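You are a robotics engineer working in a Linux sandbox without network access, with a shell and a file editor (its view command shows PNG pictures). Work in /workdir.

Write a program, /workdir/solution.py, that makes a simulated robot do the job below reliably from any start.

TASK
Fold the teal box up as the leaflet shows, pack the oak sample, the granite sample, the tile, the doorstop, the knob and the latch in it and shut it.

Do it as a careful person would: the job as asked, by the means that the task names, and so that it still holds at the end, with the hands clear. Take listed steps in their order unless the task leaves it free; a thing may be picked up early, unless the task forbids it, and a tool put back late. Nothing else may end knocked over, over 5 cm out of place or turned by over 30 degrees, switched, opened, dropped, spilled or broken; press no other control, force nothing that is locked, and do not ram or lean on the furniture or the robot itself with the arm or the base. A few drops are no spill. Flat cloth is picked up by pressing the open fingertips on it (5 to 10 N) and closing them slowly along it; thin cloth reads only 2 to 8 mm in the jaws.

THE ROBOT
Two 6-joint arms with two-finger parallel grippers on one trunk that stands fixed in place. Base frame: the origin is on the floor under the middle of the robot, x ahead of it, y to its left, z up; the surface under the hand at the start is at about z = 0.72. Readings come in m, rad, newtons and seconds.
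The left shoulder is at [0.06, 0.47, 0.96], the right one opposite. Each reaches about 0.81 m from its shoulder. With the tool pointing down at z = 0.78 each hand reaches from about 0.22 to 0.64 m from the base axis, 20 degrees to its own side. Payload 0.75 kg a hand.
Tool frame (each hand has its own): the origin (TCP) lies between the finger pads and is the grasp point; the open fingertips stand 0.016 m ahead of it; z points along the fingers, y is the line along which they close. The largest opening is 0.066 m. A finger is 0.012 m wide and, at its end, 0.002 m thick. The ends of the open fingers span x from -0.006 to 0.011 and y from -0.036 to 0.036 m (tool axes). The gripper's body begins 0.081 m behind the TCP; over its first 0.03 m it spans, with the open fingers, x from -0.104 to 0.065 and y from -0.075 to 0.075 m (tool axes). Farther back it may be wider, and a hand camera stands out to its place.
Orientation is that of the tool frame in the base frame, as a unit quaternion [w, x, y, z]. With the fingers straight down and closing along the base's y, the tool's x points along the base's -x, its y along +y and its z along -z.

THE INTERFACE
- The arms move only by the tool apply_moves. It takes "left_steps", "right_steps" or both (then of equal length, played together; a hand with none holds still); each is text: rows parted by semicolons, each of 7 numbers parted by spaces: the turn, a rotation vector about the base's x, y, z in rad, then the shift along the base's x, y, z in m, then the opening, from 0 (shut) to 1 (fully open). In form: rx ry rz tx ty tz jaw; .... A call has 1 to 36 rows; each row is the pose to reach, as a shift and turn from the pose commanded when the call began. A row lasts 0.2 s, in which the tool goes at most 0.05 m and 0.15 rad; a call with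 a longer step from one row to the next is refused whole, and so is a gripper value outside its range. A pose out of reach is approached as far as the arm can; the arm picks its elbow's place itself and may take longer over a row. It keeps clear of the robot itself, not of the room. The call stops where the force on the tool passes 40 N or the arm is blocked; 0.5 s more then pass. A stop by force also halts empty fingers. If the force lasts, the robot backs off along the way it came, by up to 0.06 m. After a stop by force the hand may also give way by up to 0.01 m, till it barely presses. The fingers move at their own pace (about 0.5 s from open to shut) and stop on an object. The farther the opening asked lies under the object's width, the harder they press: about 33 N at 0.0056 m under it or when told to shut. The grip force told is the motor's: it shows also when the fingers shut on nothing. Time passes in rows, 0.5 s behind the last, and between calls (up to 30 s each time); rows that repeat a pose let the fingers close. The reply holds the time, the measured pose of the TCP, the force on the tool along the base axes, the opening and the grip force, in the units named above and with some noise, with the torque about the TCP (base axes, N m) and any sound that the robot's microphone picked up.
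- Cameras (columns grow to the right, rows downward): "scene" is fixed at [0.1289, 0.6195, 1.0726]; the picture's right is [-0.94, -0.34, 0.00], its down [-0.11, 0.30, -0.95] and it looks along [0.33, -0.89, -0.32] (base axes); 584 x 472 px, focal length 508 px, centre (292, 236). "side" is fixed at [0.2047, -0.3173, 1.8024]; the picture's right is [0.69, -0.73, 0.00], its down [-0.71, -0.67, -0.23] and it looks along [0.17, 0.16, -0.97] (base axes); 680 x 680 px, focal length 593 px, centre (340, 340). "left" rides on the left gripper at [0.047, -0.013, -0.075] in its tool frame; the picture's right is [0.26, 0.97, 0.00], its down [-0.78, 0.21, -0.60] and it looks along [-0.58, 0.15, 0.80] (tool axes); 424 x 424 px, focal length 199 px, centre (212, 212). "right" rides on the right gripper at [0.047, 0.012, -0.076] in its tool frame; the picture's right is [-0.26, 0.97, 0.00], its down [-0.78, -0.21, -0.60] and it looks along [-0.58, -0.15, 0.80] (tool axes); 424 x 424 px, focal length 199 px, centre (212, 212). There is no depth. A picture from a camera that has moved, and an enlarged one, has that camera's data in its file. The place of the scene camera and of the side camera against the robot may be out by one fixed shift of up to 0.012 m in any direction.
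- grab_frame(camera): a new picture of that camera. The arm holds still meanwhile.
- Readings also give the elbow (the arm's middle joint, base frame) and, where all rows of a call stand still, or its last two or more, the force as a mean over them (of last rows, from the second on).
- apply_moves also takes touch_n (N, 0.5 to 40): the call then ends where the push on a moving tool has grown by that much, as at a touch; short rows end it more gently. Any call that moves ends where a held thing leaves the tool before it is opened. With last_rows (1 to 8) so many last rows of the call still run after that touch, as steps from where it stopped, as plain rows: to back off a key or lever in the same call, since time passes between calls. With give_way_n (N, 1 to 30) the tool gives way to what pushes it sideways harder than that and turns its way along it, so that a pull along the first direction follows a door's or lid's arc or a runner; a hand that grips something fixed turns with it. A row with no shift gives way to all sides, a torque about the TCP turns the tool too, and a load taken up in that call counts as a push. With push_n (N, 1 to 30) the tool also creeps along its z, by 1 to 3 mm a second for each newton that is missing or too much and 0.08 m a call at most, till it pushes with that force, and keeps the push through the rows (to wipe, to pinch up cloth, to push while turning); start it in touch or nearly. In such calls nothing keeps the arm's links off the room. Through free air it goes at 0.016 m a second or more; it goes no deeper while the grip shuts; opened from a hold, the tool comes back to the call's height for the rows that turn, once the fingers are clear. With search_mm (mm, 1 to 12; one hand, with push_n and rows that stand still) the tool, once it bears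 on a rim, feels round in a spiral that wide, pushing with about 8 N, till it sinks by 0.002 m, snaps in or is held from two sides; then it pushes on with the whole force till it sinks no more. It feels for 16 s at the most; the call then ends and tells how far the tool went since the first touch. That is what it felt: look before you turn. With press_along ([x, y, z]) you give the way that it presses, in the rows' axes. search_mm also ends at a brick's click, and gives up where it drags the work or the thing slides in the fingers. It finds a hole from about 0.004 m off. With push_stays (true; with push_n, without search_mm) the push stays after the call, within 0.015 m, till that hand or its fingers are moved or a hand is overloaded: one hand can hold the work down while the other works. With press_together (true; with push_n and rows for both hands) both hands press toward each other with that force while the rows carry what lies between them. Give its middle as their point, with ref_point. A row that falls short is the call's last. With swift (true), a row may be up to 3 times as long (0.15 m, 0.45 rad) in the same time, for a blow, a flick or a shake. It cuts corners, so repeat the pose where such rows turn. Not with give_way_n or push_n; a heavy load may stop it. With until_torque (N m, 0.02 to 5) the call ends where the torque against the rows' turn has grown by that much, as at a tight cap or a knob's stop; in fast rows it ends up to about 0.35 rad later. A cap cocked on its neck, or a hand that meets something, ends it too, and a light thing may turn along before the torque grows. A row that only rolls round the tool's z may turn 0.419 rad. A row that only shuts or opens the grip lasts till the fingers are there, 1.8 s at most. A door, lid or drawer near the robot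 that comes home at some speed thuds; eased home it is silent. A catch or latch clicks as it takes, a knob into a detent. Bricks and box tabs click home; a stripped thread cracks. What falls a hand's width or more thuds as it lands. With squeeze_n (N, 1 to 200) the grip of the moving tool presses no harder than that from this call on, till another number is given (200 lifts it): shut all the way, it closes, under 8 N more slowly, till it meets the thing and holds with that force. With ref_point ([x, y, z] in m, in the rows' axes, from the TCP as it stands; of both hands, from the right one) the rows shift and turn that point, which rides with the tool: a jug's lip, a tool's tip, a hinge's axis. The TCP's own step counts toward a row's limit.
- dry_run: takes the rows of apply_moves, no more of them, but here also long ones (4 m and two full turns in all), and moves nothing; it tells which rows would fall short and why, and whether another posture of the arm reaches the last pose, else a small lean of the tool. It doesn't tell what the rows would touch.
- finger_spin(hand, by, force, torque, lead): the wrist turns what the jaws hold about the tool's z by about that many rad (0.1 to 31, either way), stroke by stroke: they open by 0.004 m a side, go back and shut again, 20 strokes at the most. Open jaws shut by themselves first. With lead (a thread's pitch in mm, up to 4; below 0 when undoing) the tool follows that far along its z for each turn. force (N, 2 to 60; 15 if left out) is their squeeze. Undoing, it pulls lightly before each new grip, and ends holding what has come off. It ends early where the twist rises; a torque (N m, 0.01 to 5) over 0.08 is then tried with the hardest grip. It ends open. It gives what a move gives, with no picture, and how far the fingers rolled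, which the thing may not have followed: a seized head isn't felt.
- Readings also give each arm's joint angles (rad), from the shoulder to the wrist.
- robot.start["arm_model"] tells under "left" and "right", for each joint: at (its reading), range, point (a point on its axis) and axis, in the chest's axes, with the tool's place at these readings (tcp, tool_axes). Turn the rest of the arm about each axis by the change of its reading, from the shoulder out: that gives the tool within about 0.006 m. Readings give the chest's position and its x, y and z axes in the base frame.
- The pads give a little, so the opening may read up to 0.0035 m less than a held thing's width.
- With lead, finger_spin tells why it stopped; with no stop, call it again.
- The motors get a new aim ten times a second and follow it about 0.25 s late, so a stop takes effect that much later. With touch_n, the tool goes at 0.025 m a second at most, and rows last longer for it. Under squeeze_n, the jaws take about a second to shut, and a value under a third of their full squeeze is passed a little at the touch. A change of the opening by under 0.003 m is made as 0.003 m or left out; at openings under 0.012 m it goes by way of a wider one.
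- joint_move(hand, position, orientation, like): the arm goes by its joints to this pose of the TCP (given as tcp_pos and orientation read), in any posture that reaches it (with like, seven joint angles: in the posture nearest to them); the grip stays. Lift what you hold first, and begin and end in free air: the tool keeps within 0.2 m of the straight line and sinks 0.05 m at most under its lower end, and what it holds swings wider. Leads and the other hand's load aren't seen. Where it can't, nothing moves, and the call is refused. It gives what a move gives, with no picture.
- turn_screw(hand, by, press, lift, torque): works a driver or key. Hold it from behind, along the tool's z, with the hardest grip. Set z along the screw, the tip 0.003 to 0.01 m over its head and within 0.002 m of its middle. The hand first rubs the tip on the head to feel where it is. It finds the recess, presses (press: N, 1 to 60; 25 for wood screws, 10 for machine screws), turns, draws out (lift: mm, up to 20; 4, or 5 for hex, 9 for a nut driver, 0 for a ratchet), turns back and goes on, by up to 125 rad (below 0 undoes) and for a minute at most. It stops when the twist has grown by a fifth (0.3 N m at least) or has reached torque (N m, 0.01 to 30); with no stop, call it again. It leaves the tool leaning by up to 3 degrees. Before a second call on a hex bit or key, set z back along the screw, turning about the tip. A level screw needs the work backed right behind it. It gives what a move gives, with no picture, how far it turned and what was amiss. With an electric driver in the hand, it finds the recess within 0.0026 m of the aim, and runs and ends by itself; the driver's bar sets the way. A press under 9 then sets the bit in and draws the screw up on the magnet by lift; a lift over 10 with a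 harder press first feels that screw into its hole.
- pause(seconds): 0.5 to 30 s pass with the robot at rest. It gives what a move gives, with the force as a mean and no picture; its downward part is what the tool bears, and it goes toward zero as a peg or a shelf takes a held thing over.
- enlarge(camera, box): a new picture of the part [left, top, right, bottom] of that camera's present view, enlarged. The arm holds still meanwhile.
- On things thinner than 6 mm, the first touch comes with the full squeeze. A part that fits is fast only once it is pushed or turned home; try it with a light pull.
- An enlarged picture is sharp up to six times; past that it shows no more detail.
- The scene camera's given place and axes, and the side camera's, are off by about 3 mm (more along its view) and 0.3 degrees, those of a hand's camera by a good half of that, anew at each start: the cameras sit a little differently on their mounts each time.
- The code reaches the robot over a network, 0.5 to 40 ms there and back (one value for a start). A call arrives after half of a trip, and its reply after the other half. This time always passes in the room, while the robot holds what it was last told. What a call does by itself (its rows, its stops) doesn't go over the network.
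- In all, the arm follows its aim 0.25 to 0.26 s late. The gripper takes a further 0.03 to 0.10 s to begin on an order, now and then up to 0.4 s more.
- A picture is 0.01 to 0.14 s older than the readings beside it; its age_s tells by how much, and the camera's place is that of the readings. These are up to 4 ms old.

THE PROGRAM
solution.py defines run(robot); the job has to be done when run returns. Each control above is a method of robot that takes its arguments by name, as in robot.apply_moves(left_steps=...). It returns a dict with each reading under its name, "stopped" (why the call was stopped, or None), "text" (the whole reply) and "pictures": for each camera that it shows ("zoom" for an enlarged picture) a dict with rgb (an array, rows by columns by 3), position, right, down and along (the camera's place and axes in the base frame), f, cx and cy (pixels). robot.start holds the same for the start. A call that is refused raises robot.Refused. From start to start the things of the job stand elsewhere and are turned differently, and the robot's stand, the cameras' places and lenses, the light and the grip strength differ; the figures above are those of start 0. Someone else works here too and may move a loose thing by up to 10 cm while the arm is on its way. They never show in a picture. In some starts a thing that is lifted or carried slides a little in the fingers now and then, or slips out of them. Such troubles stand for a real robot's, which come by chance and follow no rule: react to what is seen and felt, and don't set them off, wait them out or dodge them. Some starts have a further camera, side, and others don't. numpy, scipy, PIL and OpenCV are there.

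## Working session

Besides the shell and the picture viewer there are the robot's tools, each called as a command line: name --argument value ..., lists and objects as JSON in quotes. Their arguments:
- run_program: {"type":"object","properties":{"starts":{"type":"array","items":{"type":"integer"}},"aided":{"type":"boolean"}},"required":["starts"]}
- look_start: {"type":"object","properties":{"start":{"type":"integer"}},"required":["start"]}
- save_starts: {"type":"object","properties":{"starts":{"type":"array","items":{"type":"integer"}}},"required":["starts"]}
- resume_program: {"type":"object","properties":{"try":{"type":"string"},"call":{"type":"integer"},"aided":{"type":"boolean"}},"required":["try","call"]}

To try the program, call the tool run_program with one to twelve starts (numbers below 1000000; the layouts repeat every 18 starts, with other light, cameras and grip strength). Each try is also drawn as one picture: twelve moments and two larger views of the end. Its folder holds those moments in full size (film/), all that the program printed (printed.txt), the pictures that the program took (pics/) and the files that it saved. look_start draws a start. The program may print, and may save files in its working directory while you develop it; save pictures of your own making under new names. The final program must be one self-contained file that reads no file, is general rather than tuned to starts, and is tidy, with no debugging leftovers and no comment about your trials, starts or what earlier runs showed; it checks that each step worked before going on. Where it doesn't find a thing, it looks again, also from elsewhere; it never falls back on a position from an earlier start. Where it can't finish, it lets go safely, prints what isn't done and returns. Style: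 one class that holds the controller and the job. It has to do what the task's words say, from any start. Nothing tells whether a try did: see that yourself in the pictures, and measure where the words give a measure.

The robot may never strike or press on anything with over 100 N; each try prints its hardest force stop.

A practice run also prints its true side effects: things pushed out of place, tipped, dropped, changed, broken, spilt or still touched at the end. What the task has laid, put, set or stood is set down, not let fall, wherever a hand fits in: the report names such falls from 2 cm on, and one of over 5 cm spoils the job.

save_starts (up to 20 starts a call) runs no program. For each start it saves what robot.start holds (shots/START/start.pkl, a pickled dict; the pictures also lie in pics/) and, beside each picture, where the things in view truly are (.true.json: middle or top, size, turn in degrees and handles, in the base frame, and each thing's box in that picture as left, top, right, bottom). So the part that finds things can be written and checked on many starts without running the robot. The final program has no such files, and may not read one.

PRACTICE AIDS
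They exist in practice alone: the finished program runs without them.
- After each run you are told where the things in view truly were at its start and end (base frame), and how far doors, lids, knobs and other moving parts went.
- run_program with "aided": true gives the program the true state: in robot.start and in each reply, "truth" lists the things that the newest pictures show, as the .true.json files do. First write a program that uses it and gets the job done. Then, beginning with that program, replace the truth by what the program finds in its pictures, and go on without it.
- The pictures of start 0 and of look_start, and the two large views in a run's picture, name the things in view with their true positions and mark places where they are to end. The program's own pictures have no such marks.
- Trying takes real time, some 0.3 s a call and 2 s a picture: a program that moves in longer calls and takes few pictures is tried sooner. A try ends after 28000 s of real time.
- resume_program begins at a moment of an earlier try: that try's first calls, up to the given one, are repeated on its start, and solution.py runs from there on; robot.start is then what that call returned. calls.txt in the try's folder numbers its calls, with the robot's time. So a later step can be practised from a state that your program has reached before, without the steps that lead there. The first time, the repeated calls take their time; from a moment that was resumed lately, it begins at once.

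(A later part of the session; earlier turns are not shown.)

View /workdir/runs/002_start0/pics/001_zoom.png

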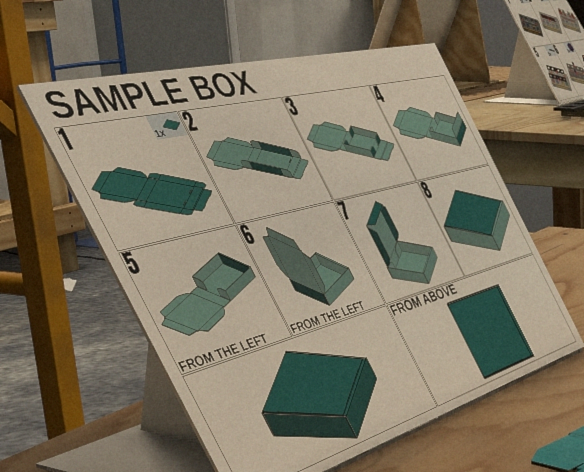

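View /workdir/runs/002_start0/pics/002_zoom.png

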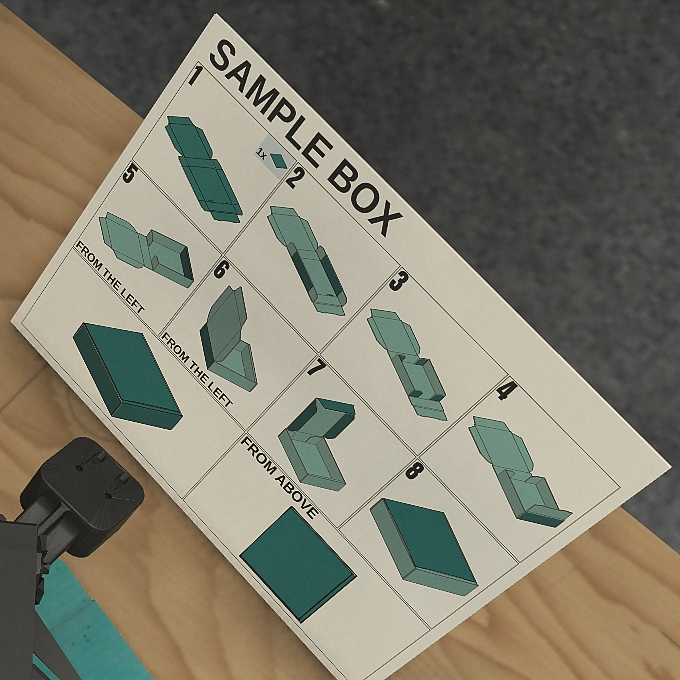

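View /workdir/runs/002_start0/pics/007_zoom.png

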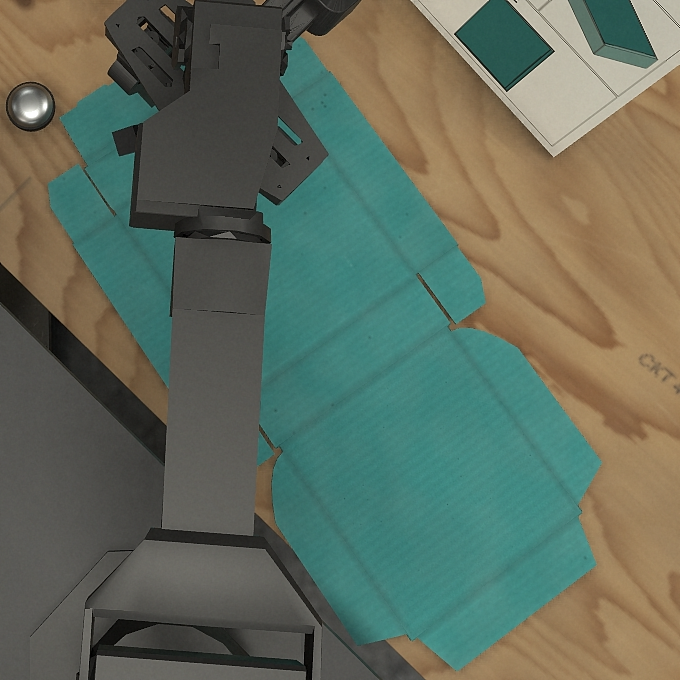

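View /workdir/runs/002_start0/pics/008_zoom.png

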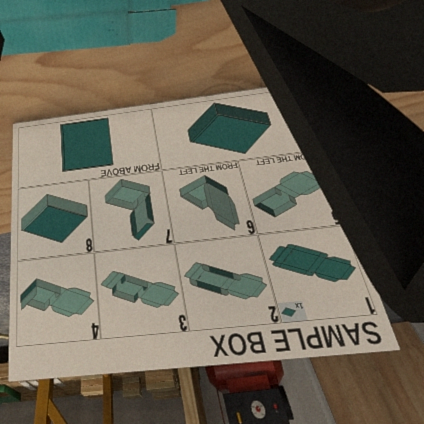

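View /workdir/runs/002_start0/pics/003_zoom.png

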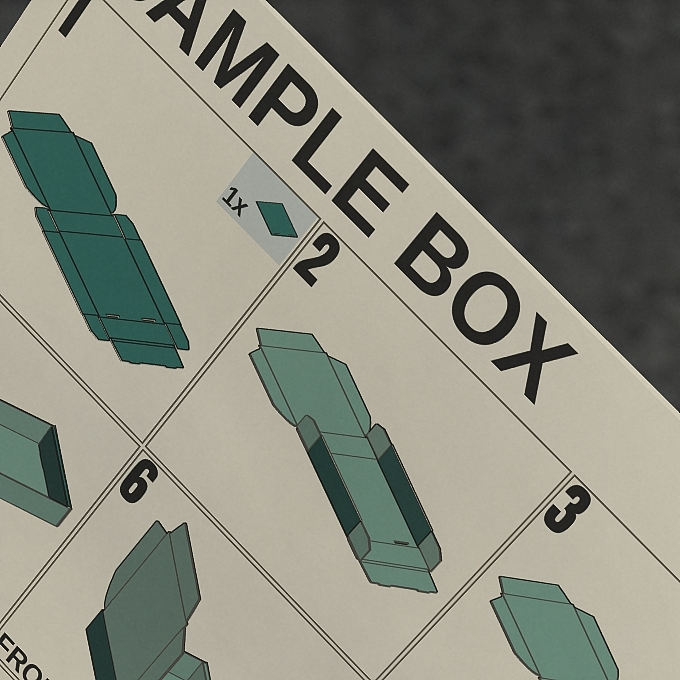

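View /workdir/runs/002_start0/pics/004_zoom.png

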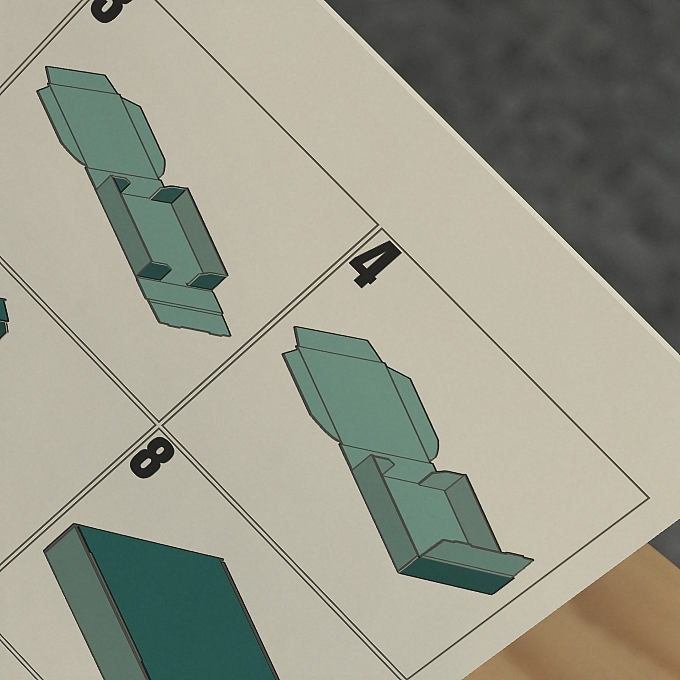

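View /workdir/runs/002_start0/pics/005_zoom.png

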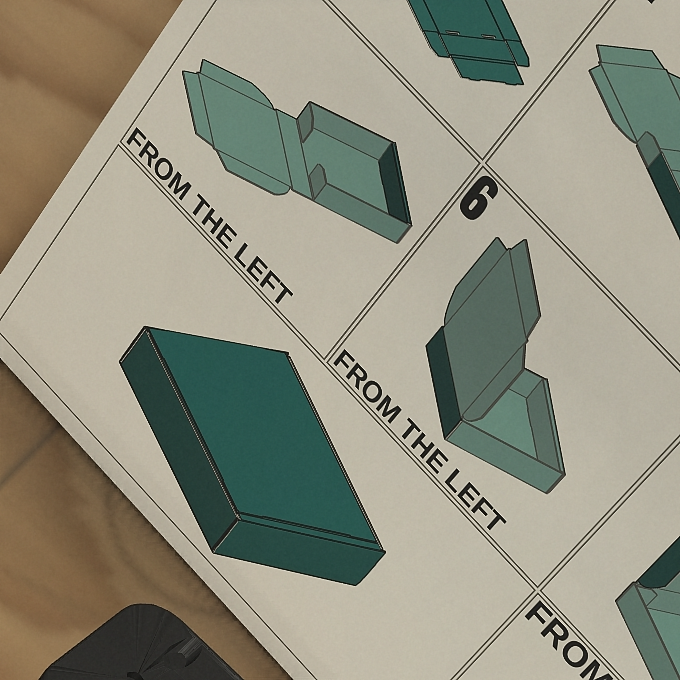

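View /workdir/runs/002_start0/pics/006_zoom.png

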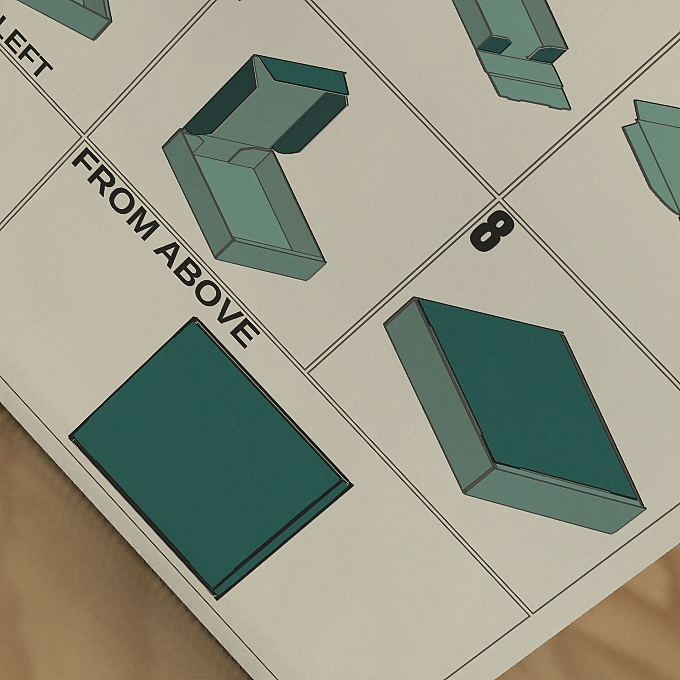

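```bash
cd /workdir; cat > /tmp/a.py <<'EOF'
import json,glob,pickle,numpy as np
from PIL import Image
for s in range(18):
    d=pickle.load(open(f'shots/{s}/start.pkl','rb'))
    T={}
    for f in glob.glob(f'shots/{s}/pics/*.true.json'):
        for t in json.load(open(f))['things']: T[t['name']]=t
    b=T['teal box']
    print(s,list(d['pictures']),b['centre'],b['size'],b['yaw'],T.get('teal box inside',{}).get('size'), d['left_tcp_pos'],d['right_tcp_pos'],d['chest position'])
    print('   ',[(k,v['centre'][:2],v['yaw'],v['size']) for k,v in T.items() if 'teal' not in k])
    print('   ',[k[9:] for k in T if 'teal' in k])
EOF
python3 /tmp/a.py; pip list 2>/dev/null
```

```text
0 ['scene', 'right', 'left', 'side'] [0.379, -0.295, 0.721] [0.193, 0.203, 0.003] 168.0 [0.166, 0.166] [0.3287, 0.1284, 1.037] [0.3585, -0.214, 1.0244] [-0.0, -0.0, 0.9599]
    [('oak sample', [0.353, 0.124], -48.0, [0.06, 0.042, 0.018]), ('granite sample', [0.447, 0.144], -120.0, [0.06, 0.042, 0.018]), ('tile', [0.473, 0.002], -15.0, [0.06, 0.042, 0.018]), ('doorstop', [0.322, -0.05], 122.0, [0.044, 0.044, 0.022]), ('knob', [0.556, -0.05], 93.0, [0.032, 0.032, 0.022]), ('latch', [0.618, 0.115], -141.0, [0.069, 0.044, 0.02])]
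    ['', 'inside', 'front wall', 'wall top', 'right front ear', 'right side', 'inner wall', 'left front ear', 'left side', 'back wall']
1 ['scene', 'right', 'left', 'side'] [0.466, -0.304, 0.721] [0.193, 0.203, 0.003] 163.0 [0.166, 0.166] [0.4016, 0.1073, 0.9515] [0.4243, -0.2869, 1.0381] [-0.0001, 0.0002, 0.96]
    [('oak sample', [0.311, -0.078], 119.0, [0.06, 0.042, 0.018]), ('granite sample', [0.558, 0.08], 3.0, [0.06, 0.042, 0.018]), ('tile', [0.412, 0.08], -104.0, [0.06, 0.042, 0.018]), ('doorstop', [0.423, -0.055], -2.0, [0.044, 0.044, 0.022]), ('knob', [0.254, 0.062], -50.0, [0.032, 0.032, 0.022]), ('latch', [0.524, -0.024], 71.0, [0.069, 0.044, 0.02])]
    ['', 'inside', 'right side', 'right front ear', 'front wall', 'back wall', 'inner wall', 'right back ear', 'wall top', 'left side']
2 ['scene', 'right', 'left', 'side'] [0.329, -0.356, 0.721] [0.193, 0.203, 0.003] 142.0 [0.166, 0.166] [0.2874, 0.0199, 1.0394] [0.3479, -0.3079, 1.0038] [-0.0, 0.0001, 0.9601]
    [('oak sample', [0.418, 0.023], -2.0, [0.06, 0.042, 0.018]), ('granite sample', [0.293, 0.13], 3.0, [0.06, 0.042, 0.018]), ('tile', [0.504, -0.048], -86.0, [0.06, 0.042, 0.018]), ('doorstop', [0.263, 0.044], -35.0, [0.044, 0.044, 0.022]), ('knob', [0.416, 0.11], 92.0, [0.032, 0.032, 0.022]), ('latch', [0.314, -0.068], 143.0, [0.069, 0.044, 0.02])]
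    ['', 'inside', 'front wall', 'wall top', 'right side', 'right front ear', 'inner wall', 'left side', 'left front ear', 'back wall']
3 ['scene', 'right', 'left', 'side'] [0.367, -0.092, 0.721] [0.193, 0.203, 0.003] -158.0 [0.166, 0.166] [0.3822, 0.4449, 0.9973] [0.2876, -0.0183, 1.034] [-0.0001, -0.0001, 0.96]
    [('oak sample', [0.277, 0.293], 31.0, [0.06, 0.042, 0.018]), ('granite sample', [0.437, 0.394], -49.0, [0.06, 0.042, 0.018]), ('tile', [0.593, 0.184], 82.0, [0.06, 0.042, 0.018]), ('doorstop', [0.347, 0.387], 165.0, [0.044, 0.044, 0.022]), ('knob', [0.327, 0.209], -171.0, [0.032, 0.032, 0.022]), ('latch', [0.418, 0.268], 136.0, [0.069, 0.044, 0.02])]
    ['', 'inside', 'front wall', 'wall top', 'right front ear', 'inner wall', 'right side', 'left front ear', 'left side', 'back wall']
4 ['scene', 'right', 'left', 'side'] [0.335, -0.306, 0.721] [0.193, 0.203, 0.003] 160.0 [0.166, 0.166] [0.3368, 0.1044, 1.0347] [0.373, -0.186, 0.9834] [-0.0001, -0.0001, 0.96]
    [('oak sample', [0.491, -0.029], -56.0, [0.06, 0.042, 0.018]), ('granite sample', [0.238, 0.051], -150.0, [0.06, 0.042, 0.018]), ('tile', [0.431, 0.186], 157.0, [0.06, 0.042, 0.018]), ('doorstop', [0.583, -0.036], -178.0, [0.044, 0.044, 0.022]), ('knob', [0.415, 0.103], 134.0, [0.032, 0.032, 0.022]), ('latch', [0.355, -0.017], -174.0, [0.069, 0.044, 0.02]), ('sample box leaflet', [0.637, -0.347], -91.0, [0.42, 0.193, 0.265])]
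    ['', 'inside', 'front wall', 'wall top', 'inner wall', 'right front ear', 'left front ear', 'right side', 'left side']
5 ['scene', 'right', 'left', 'side'] [0.34, -0.156, 0.721] [0.193, 0.203, 0.003] -167.0 [0.166, 0.166] [0.3502, 0.2286, 1.0506] [0.3447, -0.0706, 0.9694] [-0.0003, 0.0002, 0.9599]
    [('oak sample', [0.373, 0.221], -10.0, [0.06, 0.042, 0.018]), ('granite sample', [0.613, 0.169], 45.0, [0.06, 0.042, 0.018]), ('tile', [0.476, 0.22], 139.0, [0.06, 0.042, 0.018]), ('doorstop', [0.562, 0.071], -97.0, [0.044, 0.044, 0.022]), ('knob', [0.304, 0.282], -83.0, [0.032, 0.032, 0.022]), ('latch', [0.423, 0.123], 14.0, [0.069, 0.044, 0.02])]
    ['', 'inside', 'front wall', 'wall top', 'inner wall', 'left front ear', 'left side', 'right front ear', 'right side', 'back wall']
6 ['scene', 'right', 'left', 'side'] [0.447, -0.156, 0.721] [0.193, 0.203, 0.003] -170.0 [0.166, 0.166] [0.4327, 0.2932, 0.99] [0.3373, -0.1013, 1.0024] [-0.0, -0.0, 0.96]
    [('oak sample', [0.268, 0.173], -67.0, [0.06, 0.042, 0.018]), ('granite sample', [0.565, 0.218], -100.0, [0.06, 0.042, 0.018]), ('tile', [0.437, 0.289], 39.0, [0.06, 0.042, 0.018]), ('doorstop', [0.36, 0.123], -65.0, [0.044, 0.044, 0.022]), ('knob', [0.588, 0.107], -72.0, [0.032, 0.032, 0.022]), ('latch', [0.464, 0.148], 172.0, [0.069, 0.044, 0.02])]
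    ['', 'inside', 'right front ear', 'right side', 'front wall', 'wall top', 'inner wall', 'right back ear', 'back wall', 'left front ear']
7 ['scene', 'right', 'left', 'side'] [0.371, -0.232, 0.721] [0.193, 0.203, 0.003] -157.0 [0.166, 0.166] [0.3877, 0.1517, 0.9666] [0.3886, -0.1494, 0.9743] [-0.0001, -0.0001, 0.96]
    [('oak sample', [0.396, 0.089], 101.0, [0.06, 0.042, 0.018]), ('granite sample', [0.506, 0.188], -92.0, [0.06, 0.042, 0.018]), ('tile', [0.527, 0.022], -156.0, [0.06, 0.042, 0.018]), ('doorstop', [0.277, 0.03], -13.0, [0.044, 0.044, 0.022]), ('knob', [0.6, -0.05], -174.0, [0.032, 0.032, 0.022]), ('latch', [0.285, 0.139], -127.0, [0.069, 0.044, 0.02])]
    ['', 'inside', 'front wall', 'left side', 'left front ear', 'wall top', 'inner wall', 'right side', 'right front ear', 'back wall']
8 ['scene', 'right', 'left', 'side'] [0.367, -0.185, 0.721] [0.193, 0.203, 0.003] 153.0 [0.166, 0.166] [0.376, 0.3151, 0.9507] [0.3425, -0.0824, 0.9647] [-0.0001, 0.0, 0.96]
    [('oak sample', [0.264, 0.211], -100.0, [0.06, 0.042, 0.018]), ('granite sample', [0.286, 0.102], 27.0, [0.06, 0.042, 0.018]), ('tile', [0.423, 0.148], 83.0, [0.06, 0.042, 0.018]), ('doorstop', [0.483, 0.235], -178.0, [0.044, 0.044, 0.022]), ('knob', [0.409, 0.263], 176.0, [0.032, 0.032, 0.022]), ('latch', [0.546, 0.055], -29.0, [0.069, 0.044, 0.02])]
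    ['', 'inside', 'right front ear', 'front wall', 'right side', 'wall top', 'inner wall', 'left front ear', 'left side', 'right back ear']
9 ['scene', 'right', 'left', 'side'] [0.384, -0.353, 0.721] [0.193, 0.203, 0.003] -151.0 [0.166, 0.166] [0.3476, 0.0586, 1.0103] [0.4158, -0.3248, 1.0533] [0.0, 0.0001, 0.9599]
    [('oak sample', [0.293, 0.035], 102.0, [0.06, 0.042, 0.018]), ('granite sample', [0.595, -0.075], 37.0, [0.06, 0.042, 0.018]), ('tile', [0.54, 0.15], -178.0, [0.06, 0.042, 0.018]), ('doorstop', [0.435, -0.013], 130.0, [0.044, 0.044, 0.022]), ('knob', [0.291, 0.142], 3.0, [0.032, 0.032, 0.022]), ('latch', [0.59, 0.037], 172.0, [0.069, 0.044, 0.02])]
    ['', 'inside', 'left side', 'front wall', 'back wall', 'left front ear', 'wall top', 'left back ear', 'right side', 'inner wall']
10 ['scene', 'right', 'left', 'side'] [0.432, -0.242, 0.721] [0.193, 0.203, 0.003] 157.0 [0.166, 0.166] [0.3155, 0.1588, 1.0514] [0.3281, -0.1292, 1.0178] [0.0, 0.0001, 0.96]
    [('oak sample', [0.431, 0.028], -38.0, [0.06, 0.042, 0.018]), ('granite sample', [0.464, 0.131], 172.0, [0.06, 0.042, 0.018]), ('tile', [0.595, 0.255], 10.0, [0.06, 0.042, 0.018]), ('doorstop', [0.317, 0.102], -146.0, [0.044, 0.044, 0.022]), ('knob', [0.385, 0.285], -137.0, [0.032, 0.032, 0.022]), ('latch', [0.638, 0.092], 44.0, [0.069, 0.044, 0.02])]
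    ['', 'inside', 'right side', 'right front ear', 'front wall', 'wall top', 'inner wall', 'right back ear', 'back wall', 'left side']
11 ['scene', 'right', 'left', 'side'] [0.365, -0.251, 0.721] [0.193, 0.203, 0.003] 151.0 [0.166, 0.166] [0.3311, 0.1234, 1.0399] [0.3757, -0.18, 0.9584] [0.0001, 0.0001, 0.96]
    [('oak sample', [0.39, 0.074], 87.0, [0.06, 0.042, 0.018]), ('granite sample', [0.578, -0.038], -91.0, [0.06, 0.042, 0.018]), ('tile', [0.417, 0.19], -106.0, [0.06, 0.042, 0.018]), ('doorstop', [0.28, 0.011], 17.0, [0.044, 0.044, 0.022]), ('knob', [0.53, 0.16], 85.0, [0.032, 0.032, 0.022]), ('latch', [0.268, 0.098], 92.0, [0.069, 0.044, 0.02])]
    ['', 'inside', 'front wall', 'wall top', 'right front ear', 'inner wall', 'right side', 'left front ear', 'left side', 'back wall']
12 ['scene', 'right', 'left', 'side'] [0.439, -0.276, 0.721] [0.193, 0.203, 0.003] 171.0 [0.166, 0.166] [0.3342, 0.1108, 1.0328] [0.3611, -0.2086, 0.9827] [-0.0001, 0.0001, 0.9599]
    [('oak sample', [0.517, -0.016], 8.0, [0.06, 0.042, 0.018]), ('granite sample', [0.381, 0.088], 100.0, [0.06, 0.042, 0.018]), ('tile', [0.59, 0.135], 67.0, [0.06, 0.042, 0.018]), ('doorstop', [0.272, 0.023], -35.0, [0.044, 0.044, 0.022]), ('knob', [0.4, 0.258], 57.0, [0.032, 0.032, 0.022]), ('latch', [0.299, 0.174], 3.0, [0.069, 0.044, 0.02])]
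    ['', 'inside', 'right side', 'right front ear', 'front wall', 'wall top', 'inner wall', 'right back ear', 'back wall', 'left side']
13 ['scene', 'right', 'left', 'side'] [0.326, -0.14, 0.721] [0.193, 0.203, 0.003] 173.0 [0.166, 0.166] [0.3778, 0.2864, 1.0453] [0.3495, -0.0426, 1.0014] [-0.0001, 0.0001, 0.9601]
    [('oak sample', [0.314, 0.245], -37.0, [0.06, 0.042, 0.018]), ('granite sample', [0.413, 0.164], 97.0, [0.06, 0.042, 0.018]), ('tile', [0.571, 0.258], 13.0, [0.06, 0.042, 0.018]), ('doorstop', [0.332, 0.104], -41.0, [0.044, 0.044, 0.022]), ('knob', [0.638, 0.171], -11.0, [0.032, 0.032, 0.022]), ('latch', [0.508, 0.18], -174.0, [0.069, 0.044, 0.02])]
    ['', 'inside', 'front wall', 'wall top', 'inner wall', 'left front ear', 'right front ear', 'left side', 'right side', 'back wall']
14 ['scene', 'right', 'left', 'side'] [0.434, -0.181, 0.721] [0.193, 0.203, 0.003] 165.0 [0.166, 0.166] [0.4445, 0.3309, 1.0439] [0.397, -0.1245, 0.9482] [0.0, 0.0001, 0.9602]
    [('oak sample', [0.413, 0.267], -163.0, [0.06, 0.042, 0.018]), ('granite sample', [0.392, 0.109], -40.0, [0.06, 0.042, 0.018]), ('tile', [0.658, 0.203], -133.0, [0.06, 0.042, 0.018]), ('doorstop', [0.255, 0.069], -8.0, [0.044, 0.044, 0.022]), ('knob', [0.419, 0.196], -73.0, [0.032, 0.032, 0.022]), ('latch', [0.272, 0.233], 16.0, [0.069, 0.044, 0.02])]
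    ['', 'inside', 'right side', 'front wall', 'right front ear', 'wall top', 'inner wall', 'left side', 'back wall', 'right back ear']
15 ['scene', 'right', 'left', 'side'] [0.31, -0.242, 0.721] [0.193, 0.203, 0.003] 179.0 [0.166, 0.166] [0.4021, 0.1073, 0.9525] [0.4173, -0.2711, 0.978] [-0.0001, -0.0, 0.96]
    [('oak sample', [0.21, 0.167], 132.0, [0.06, 0.042, 0.018]), ('granite sample', [0.458, 0.076], -84.0, [0.06, 0.042, 0.018]), ('tile', [0.44, -0.022], -170.0, [0.06, 0.042, 0.018]), ('doorstop', [0.232, 0.008], -86.0, [0.044, 0.044, 0.022]), ('knob', [0.569, 0.003], -165.0, [0.032, 0.032, 0.022]), ('latch', [0.503, -0.203], 68.0, [0.069, 0.044, 0.02])]
    ['', 'inside', 'left side', 'left back ear', 'back wall', 'inner wall', 'left front ear', 'wall top', 'front wall', 'left lid wing']
16 ['scene', 'right', 'left', 'side'] [0.396, -0.306, 0.721] [0.193, 0.203, 0.003] -173.0 [0.166, 0.166] [0.3233, 0.1422, 1.0228] [0.3158, -0.1575, 1.0282] [-0.0001, -0.0, 0.96]
    [('oak sample', [0.448, 0.24], -105.0, [0.06, 0.042, 0.018]), ('granite sample', [0.538, 0.023], 152.0, [0.06, 0.042, 0.018]), ('tile', [0.602, 0.108], 159.0, [0.06, 0.042, 0.018]), ('doorstop', [0.269, 0.156], -161.0, [0.044, 0.044, 0.022]), ('knob', [0.438, 0.008], 64.0, [0.032, 0.032, 0.022]), ('latch', [0.454, 0.1], -173.0, [0.069, 0.044, 0.02])]
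    ['', 'inside', 'wall top', 'inner wall', 'front wall', 'right front ear', 'right side', 'left front ear', 'left side', 'right back ear']
17 ['scene', 'right', 'left', 'side'] [0.519, -0.284, 0.721] [0.193, 0.203, 0.003] 178.0 [0.166, 0.166] [0.3732, 0.1858, 1.0045] [0.3253, -0.1365, 1.0262] [-0.0, 0.0002, 0.96]
    [('oak sample', [0.415, -0.027], 165.0, [0.06, 0.042, 0.018]), ('granite sample', [0.42, 0.156], -56.0, [0.06, 0.042, 0.018]), ('tile', [0.591, 0.223], 135.0, [0.06, 0.042, 0.018]), ('doorstop', [0.422, 0.05], 51.0, [0.044, 0.044, 0.022]), ('knob', [0.64, 0.118], 144.0, [0.032, 0.032, 0.022]), ('latch', [0.532, 0.132], -165.0, [0.069, 0.044, 0.02])]
    ['', 'inside', 'right front ear', 'right side', 'front wall', 'wall top', 'inner wall', 'right back ear', 'left front ear', 'back wall']
```

```bash
cd /workdir; mkdir -p v; cat > /tmp/a.py <<'EOF'
import json,glob,pickle,numpy as np
from PIL import Image
import cv2
for part,(a,b) in enumerate([(0,9),(9,18)]):
  for cam in ['side','scene']:
    ims=[]
    for s in range(a,b):
        d=pickle.load(open(f'shots/{s}/start.pkl','rb'))
        im=d['pictures'][cam]['rgb']
        p=d['pictures'][cam]
        print(s,cam,im.shape,p['position'],p['along'],p['f'])
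        im=cv2.resize(im,(520,520 if cam=='side' else 420),interpolation=cv2.INTER_AREA).copy()
        cv2.putText(im,str(s),(5,25),0,0.9,(255,255,0),2)
        ims.append(im)
    Image.fromarray(np.vstack([np.hstack(ims[i:i+3]) for i in (0,3,6)])).save(f'v/m_{cam}{part}.png')
EOF
python3 /tmp/a.py; python3 -c "
import importlib
for m in 'mujoco torch sklearn skimage matplotlib numba pybullet trimesh shapely'.split():
    try: importlib.import_module(m); print(m,'ok')
    except Exception as e: print(m,'no')
import cv2,scipy,numpy; print(cv2.__version__,scipy.__version__,numpy.__version__)"; which gcc g++ cc clang
```

```text
0 side (680, 680, 3) [ 0.2047 -0.3173  1.8024] [ 0.1672  0.1586 -0.9731] 592.8
1 side (680, 680, 3) [ 0.2032 -0.4421  1.744 ] [ 0.1787  0.2346 -0.9555] 602.6
2 side (680, 680, 3) [ 0.1368 -0.3575  1.7871] [ 0.1291  0.1476 -0.9806] 552.4
3 side (680, 680, 3) [-0.0187 -0.0336  1.8026] [ 0.3865  0.0809 -0.9187] 581.4
4 side (680, 680, 3) [ 0.0858 -0.3097  1.8012] [ 0.2197  0.1261 -0.9674] 618.4
5 side (680, 680, 3) [-0.034  -0.101   2.0906] [ 0.3312  0.0218 -0.9433] 826.5
6 side (680, 680, 3) [ 0.2578 -0.0938  1.8417] [ 0.1778  0.051  -0.9827] 586.9
7 side (680, 680, 3) [ 0.2918 -0.2767  1.8586] [ 0.0478  0.126  -0.9909] 637.5
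8 side (680, 680, 3) [ 0.0271 -0.3437  2.1018] [ 0.2448  0.1816 -0.9524] 822.0
0 scene (472, 584, 3) [0.1289 0.6195 1.0726] [ 0.326 -0.891 -0.316] 508.1
1 scene (472, 584, 3) [ 0.0207 -1.0757  1.1359] [ 0.4395  0.8107 -0.3868] 601.5
2 scene (472, 584, 3) [-0.0328 -1.0667  1.2412] [ 0.352   0.783  -0.5128] 489.4
3 scene (472, 584, 3) [-0.0062  0.854   1.1937] [ 0.3724 -0.8272 -0.4208] 648.4
4 scene (472, 584, 3) [-0.121  -1.0465  1.1023] [ 0.4403  0.8255 -0.3531] 560.3
5 scene (472, 584, 3) [0.3866 0.7805 1.0735] [-0.0502 -0.9458 -0.3207] 534.1
6 scene (472, 584, 3) [-0.1326  1.4752  1.3194] [ 0.3001 -0.9065 -0.2971] 648.4
7 scene (472, 584, 3) [-0.0261 -1.0381  1.2176] [ 0.4255  0.8159 -0.3914] 519.7
8 scene (472, 584, 3) [0.062  0.6921 1.1951] [ 0.3819 -0.8014 -0.4603] 648.4
9 side (680, 680, 3) [ 0.0095 -0.6321  2.1454] [ 0.3057  0.2954 -0.9051] 773.6
10 side (680, 680, 3) [ 0.0252 -0.1548  2.1421] [ 0.2676 -0.002  -0.9635] 848.2
11 side (680, 680, 3) [ 0.1902 -0.291   1.762 ] [ 0.1338  0.1375 -0.9814] 547.7
12 side (680, 680, 3) [ 0.0709 -0.3191  1.7868] [ 0.237   0.1822 -0.9543] 549.5
13 side (680, 680, 3) [ 1.4000e-03 -1.7540e-01  2.0993e+00] [ 0.2716  0.0669 -0.9601] 882.7
14 side (680, 680, 3) [ 0.1373 -0.444   1.7488] [ 0.1598  0.3523 -0.9221] 605.9
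15 side (680, 680, 3) [ 0.1851 -0.5345  1.7432] [ 0.1504  0.3025 -0.9412] 568.6
16 side (680, 680, 3) [-0.1253 -0.3847  2.1209] [ 0.3707  0.1713 -0.9128] 719.6
17 side (680, 680, 3) [ 0.0372 -0.3581  2.1436] [ 0.3108  0.1328 -0.9412] 795.1
9 scene (472, 584, 3) [ 0.1785 -1.2295  1.1528] [ 0.2692  0.8998 -0.3434] 554.7
10 scene (472, 584, 3) [0.3201 0.7504 1.1337] [ 0.0355 -0.9238 -0.3812] 530.5
11 scene (472, 584, 3) [0.9618 0.3498 1.1705] [-0.6817 -0.5756 -0.4516] 487.2
12 scene (472, 584, 3) [ 0.6453 -1.082   1.0572] [-0.2834  0.9027 -0.3238] 594.6
13 scene (472, 584, 3) [ 0.0765 -0.9464  1.1472] [ 0.2827  0.8753 -0.3924] 590.7
14 scene (472, 584, 3) [ 0.0958 -1.0207  1.0517] [ 0.3702  0.8837 -0.2865] 648.4
15 scene (472, 584, 3) [ 0.1015 -1.0819  1.0919] [ 0.3883  0.8565 -0.3401] 570.4
16 scene (472, 584, 3) [-0.0431 -1.0687  1.1857] [ 0.4225  0.8147 -0.3973] 510.4
17 scene (472, 584, 3) [-0.0194 -1.8445  1.1407] [ 0.3118  0.9331 -0.1794] 648.4
mujoco ok
torch no
sklearn no
skimage no
matplotlib no
numba no
pybullet no
trimesh no
shapely no
4.12.0 1.16.1 2.3.5which: no gcc in (/usr/local/sbin:/usr/local/bin:/usr/sbin:/usr/bin:/sbin:/bin)
which: no g++ in (/usr/local/sbin:/usr/local/bin:/usr/sbin:/usr/bin:/sbin:/bin)
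which: no cc in (/usr/local/sbin:/usr/local/bin:/usr/sbin:/usr/bin:/sbin:/bin)
which: no clang in (/usr/local/sbin:/usr/local/bin:/usr/sbin:/usr/bin:/sbin:/bin)
```

save_starts --starts '[18,19,20,21,22,23,24,25,26,27,28,29,30,31,32,33,34,35,1000,5003]'

```text
shots/18: start.pkl, pics/000_scene.true.json, pics/000_right.true.json, pics/000_left.true.json, pics/000_side.true.json
shots/19: start.pkl, pics/000_scene.true.json, pics/000_right.true.json, pics/000_left.true.json, pics/000_side.true.json
shots/20: start.pkl, pics/000_scene.true.json, pics/000_right.true.json, pics/000_left.true.json, pics/000_side.true.json
shots/21: start.pkl, pics/000_scene.true.json, pics/000_right.true.json, pics/000_left.true.json, pics/000_side.true.json
shots/22: start.pkl, pics/000_scene.true.json, pics/000_right.true.json, pics/000_left.true.json, pics/000_side.true.json
shots/23: start.pkl, pics/000_scene.true.json, pics/000_right.true.json, pics/000_left.true.json, pics/000_side.true.json
shots/24: start.pkl, pics/000_scene.true.json, pics/000_right.true.json, pics/000_left.true.json, pics/000_side.true.json
shots/25: start.pkl, pics/000_scene.true.json, pics/000_right.true.json, pics/000_left.true.json, pics/000_side.true.json
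shots/26: start.pkl, pics/000_scene.true.json, pics/000_right.true.json, pics/000_left.true.json, pics/000_side.true.json
shots/27: start.pkl, pics/000_scene.true.json, pics/000_right.true.json, pics/000_left.true.json, pics/000_side.true.json
shots/28: start.pkl, pics/000_scene.true.json, pics/000_right.true.json, pics/000_left.true.json, pics/000_side.true.json
shots/29: start.pkl, pics/000_scene.true.json, pics/000_right.true.json, pics/000_left.true.json, pics/000_side.true.json
shots/30: start.pkl, pics/000_scene.true.json, pics/000_right.true.json, pics/000_left.true.json, pics/000_side.true.json
shots/31: start.pkl, pics/000_scene.true.json, pics/000_right.true.json, pics/000_left.true.json, pics/000_side.true.json
shots/32: start.pkl, pics/000_scene.true.json, pics/000_right.true.json, pics/000_left.true.json, pics/000_side.true.json
shots/33: start.pkl, pics/000_scene.true.json, pics/000_right.true.json, pics/000_left.true.json, pics/000_side.true.json
shots/34: start.pkl, pics/000_scene.true.json, pics/000_right.true.json, pics/000_left.true.json, pics/000_side.true.json
shots/35: start.pkl, pics/000_scene.true.json, pics/000_right.true.json, pics/000_left.true.json, pics/000_side.true.json
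shots/1000: start.pkl, pics/000_scene.true.json, pics/000_right.true.json, pics/000_left.true.json, pics/000_side.true.json
shots/5003: start.pkl, pics/000_scene.true.json, pics/000_right.true.json, pics/000_left.true.json, pics/000_side.true.json
```

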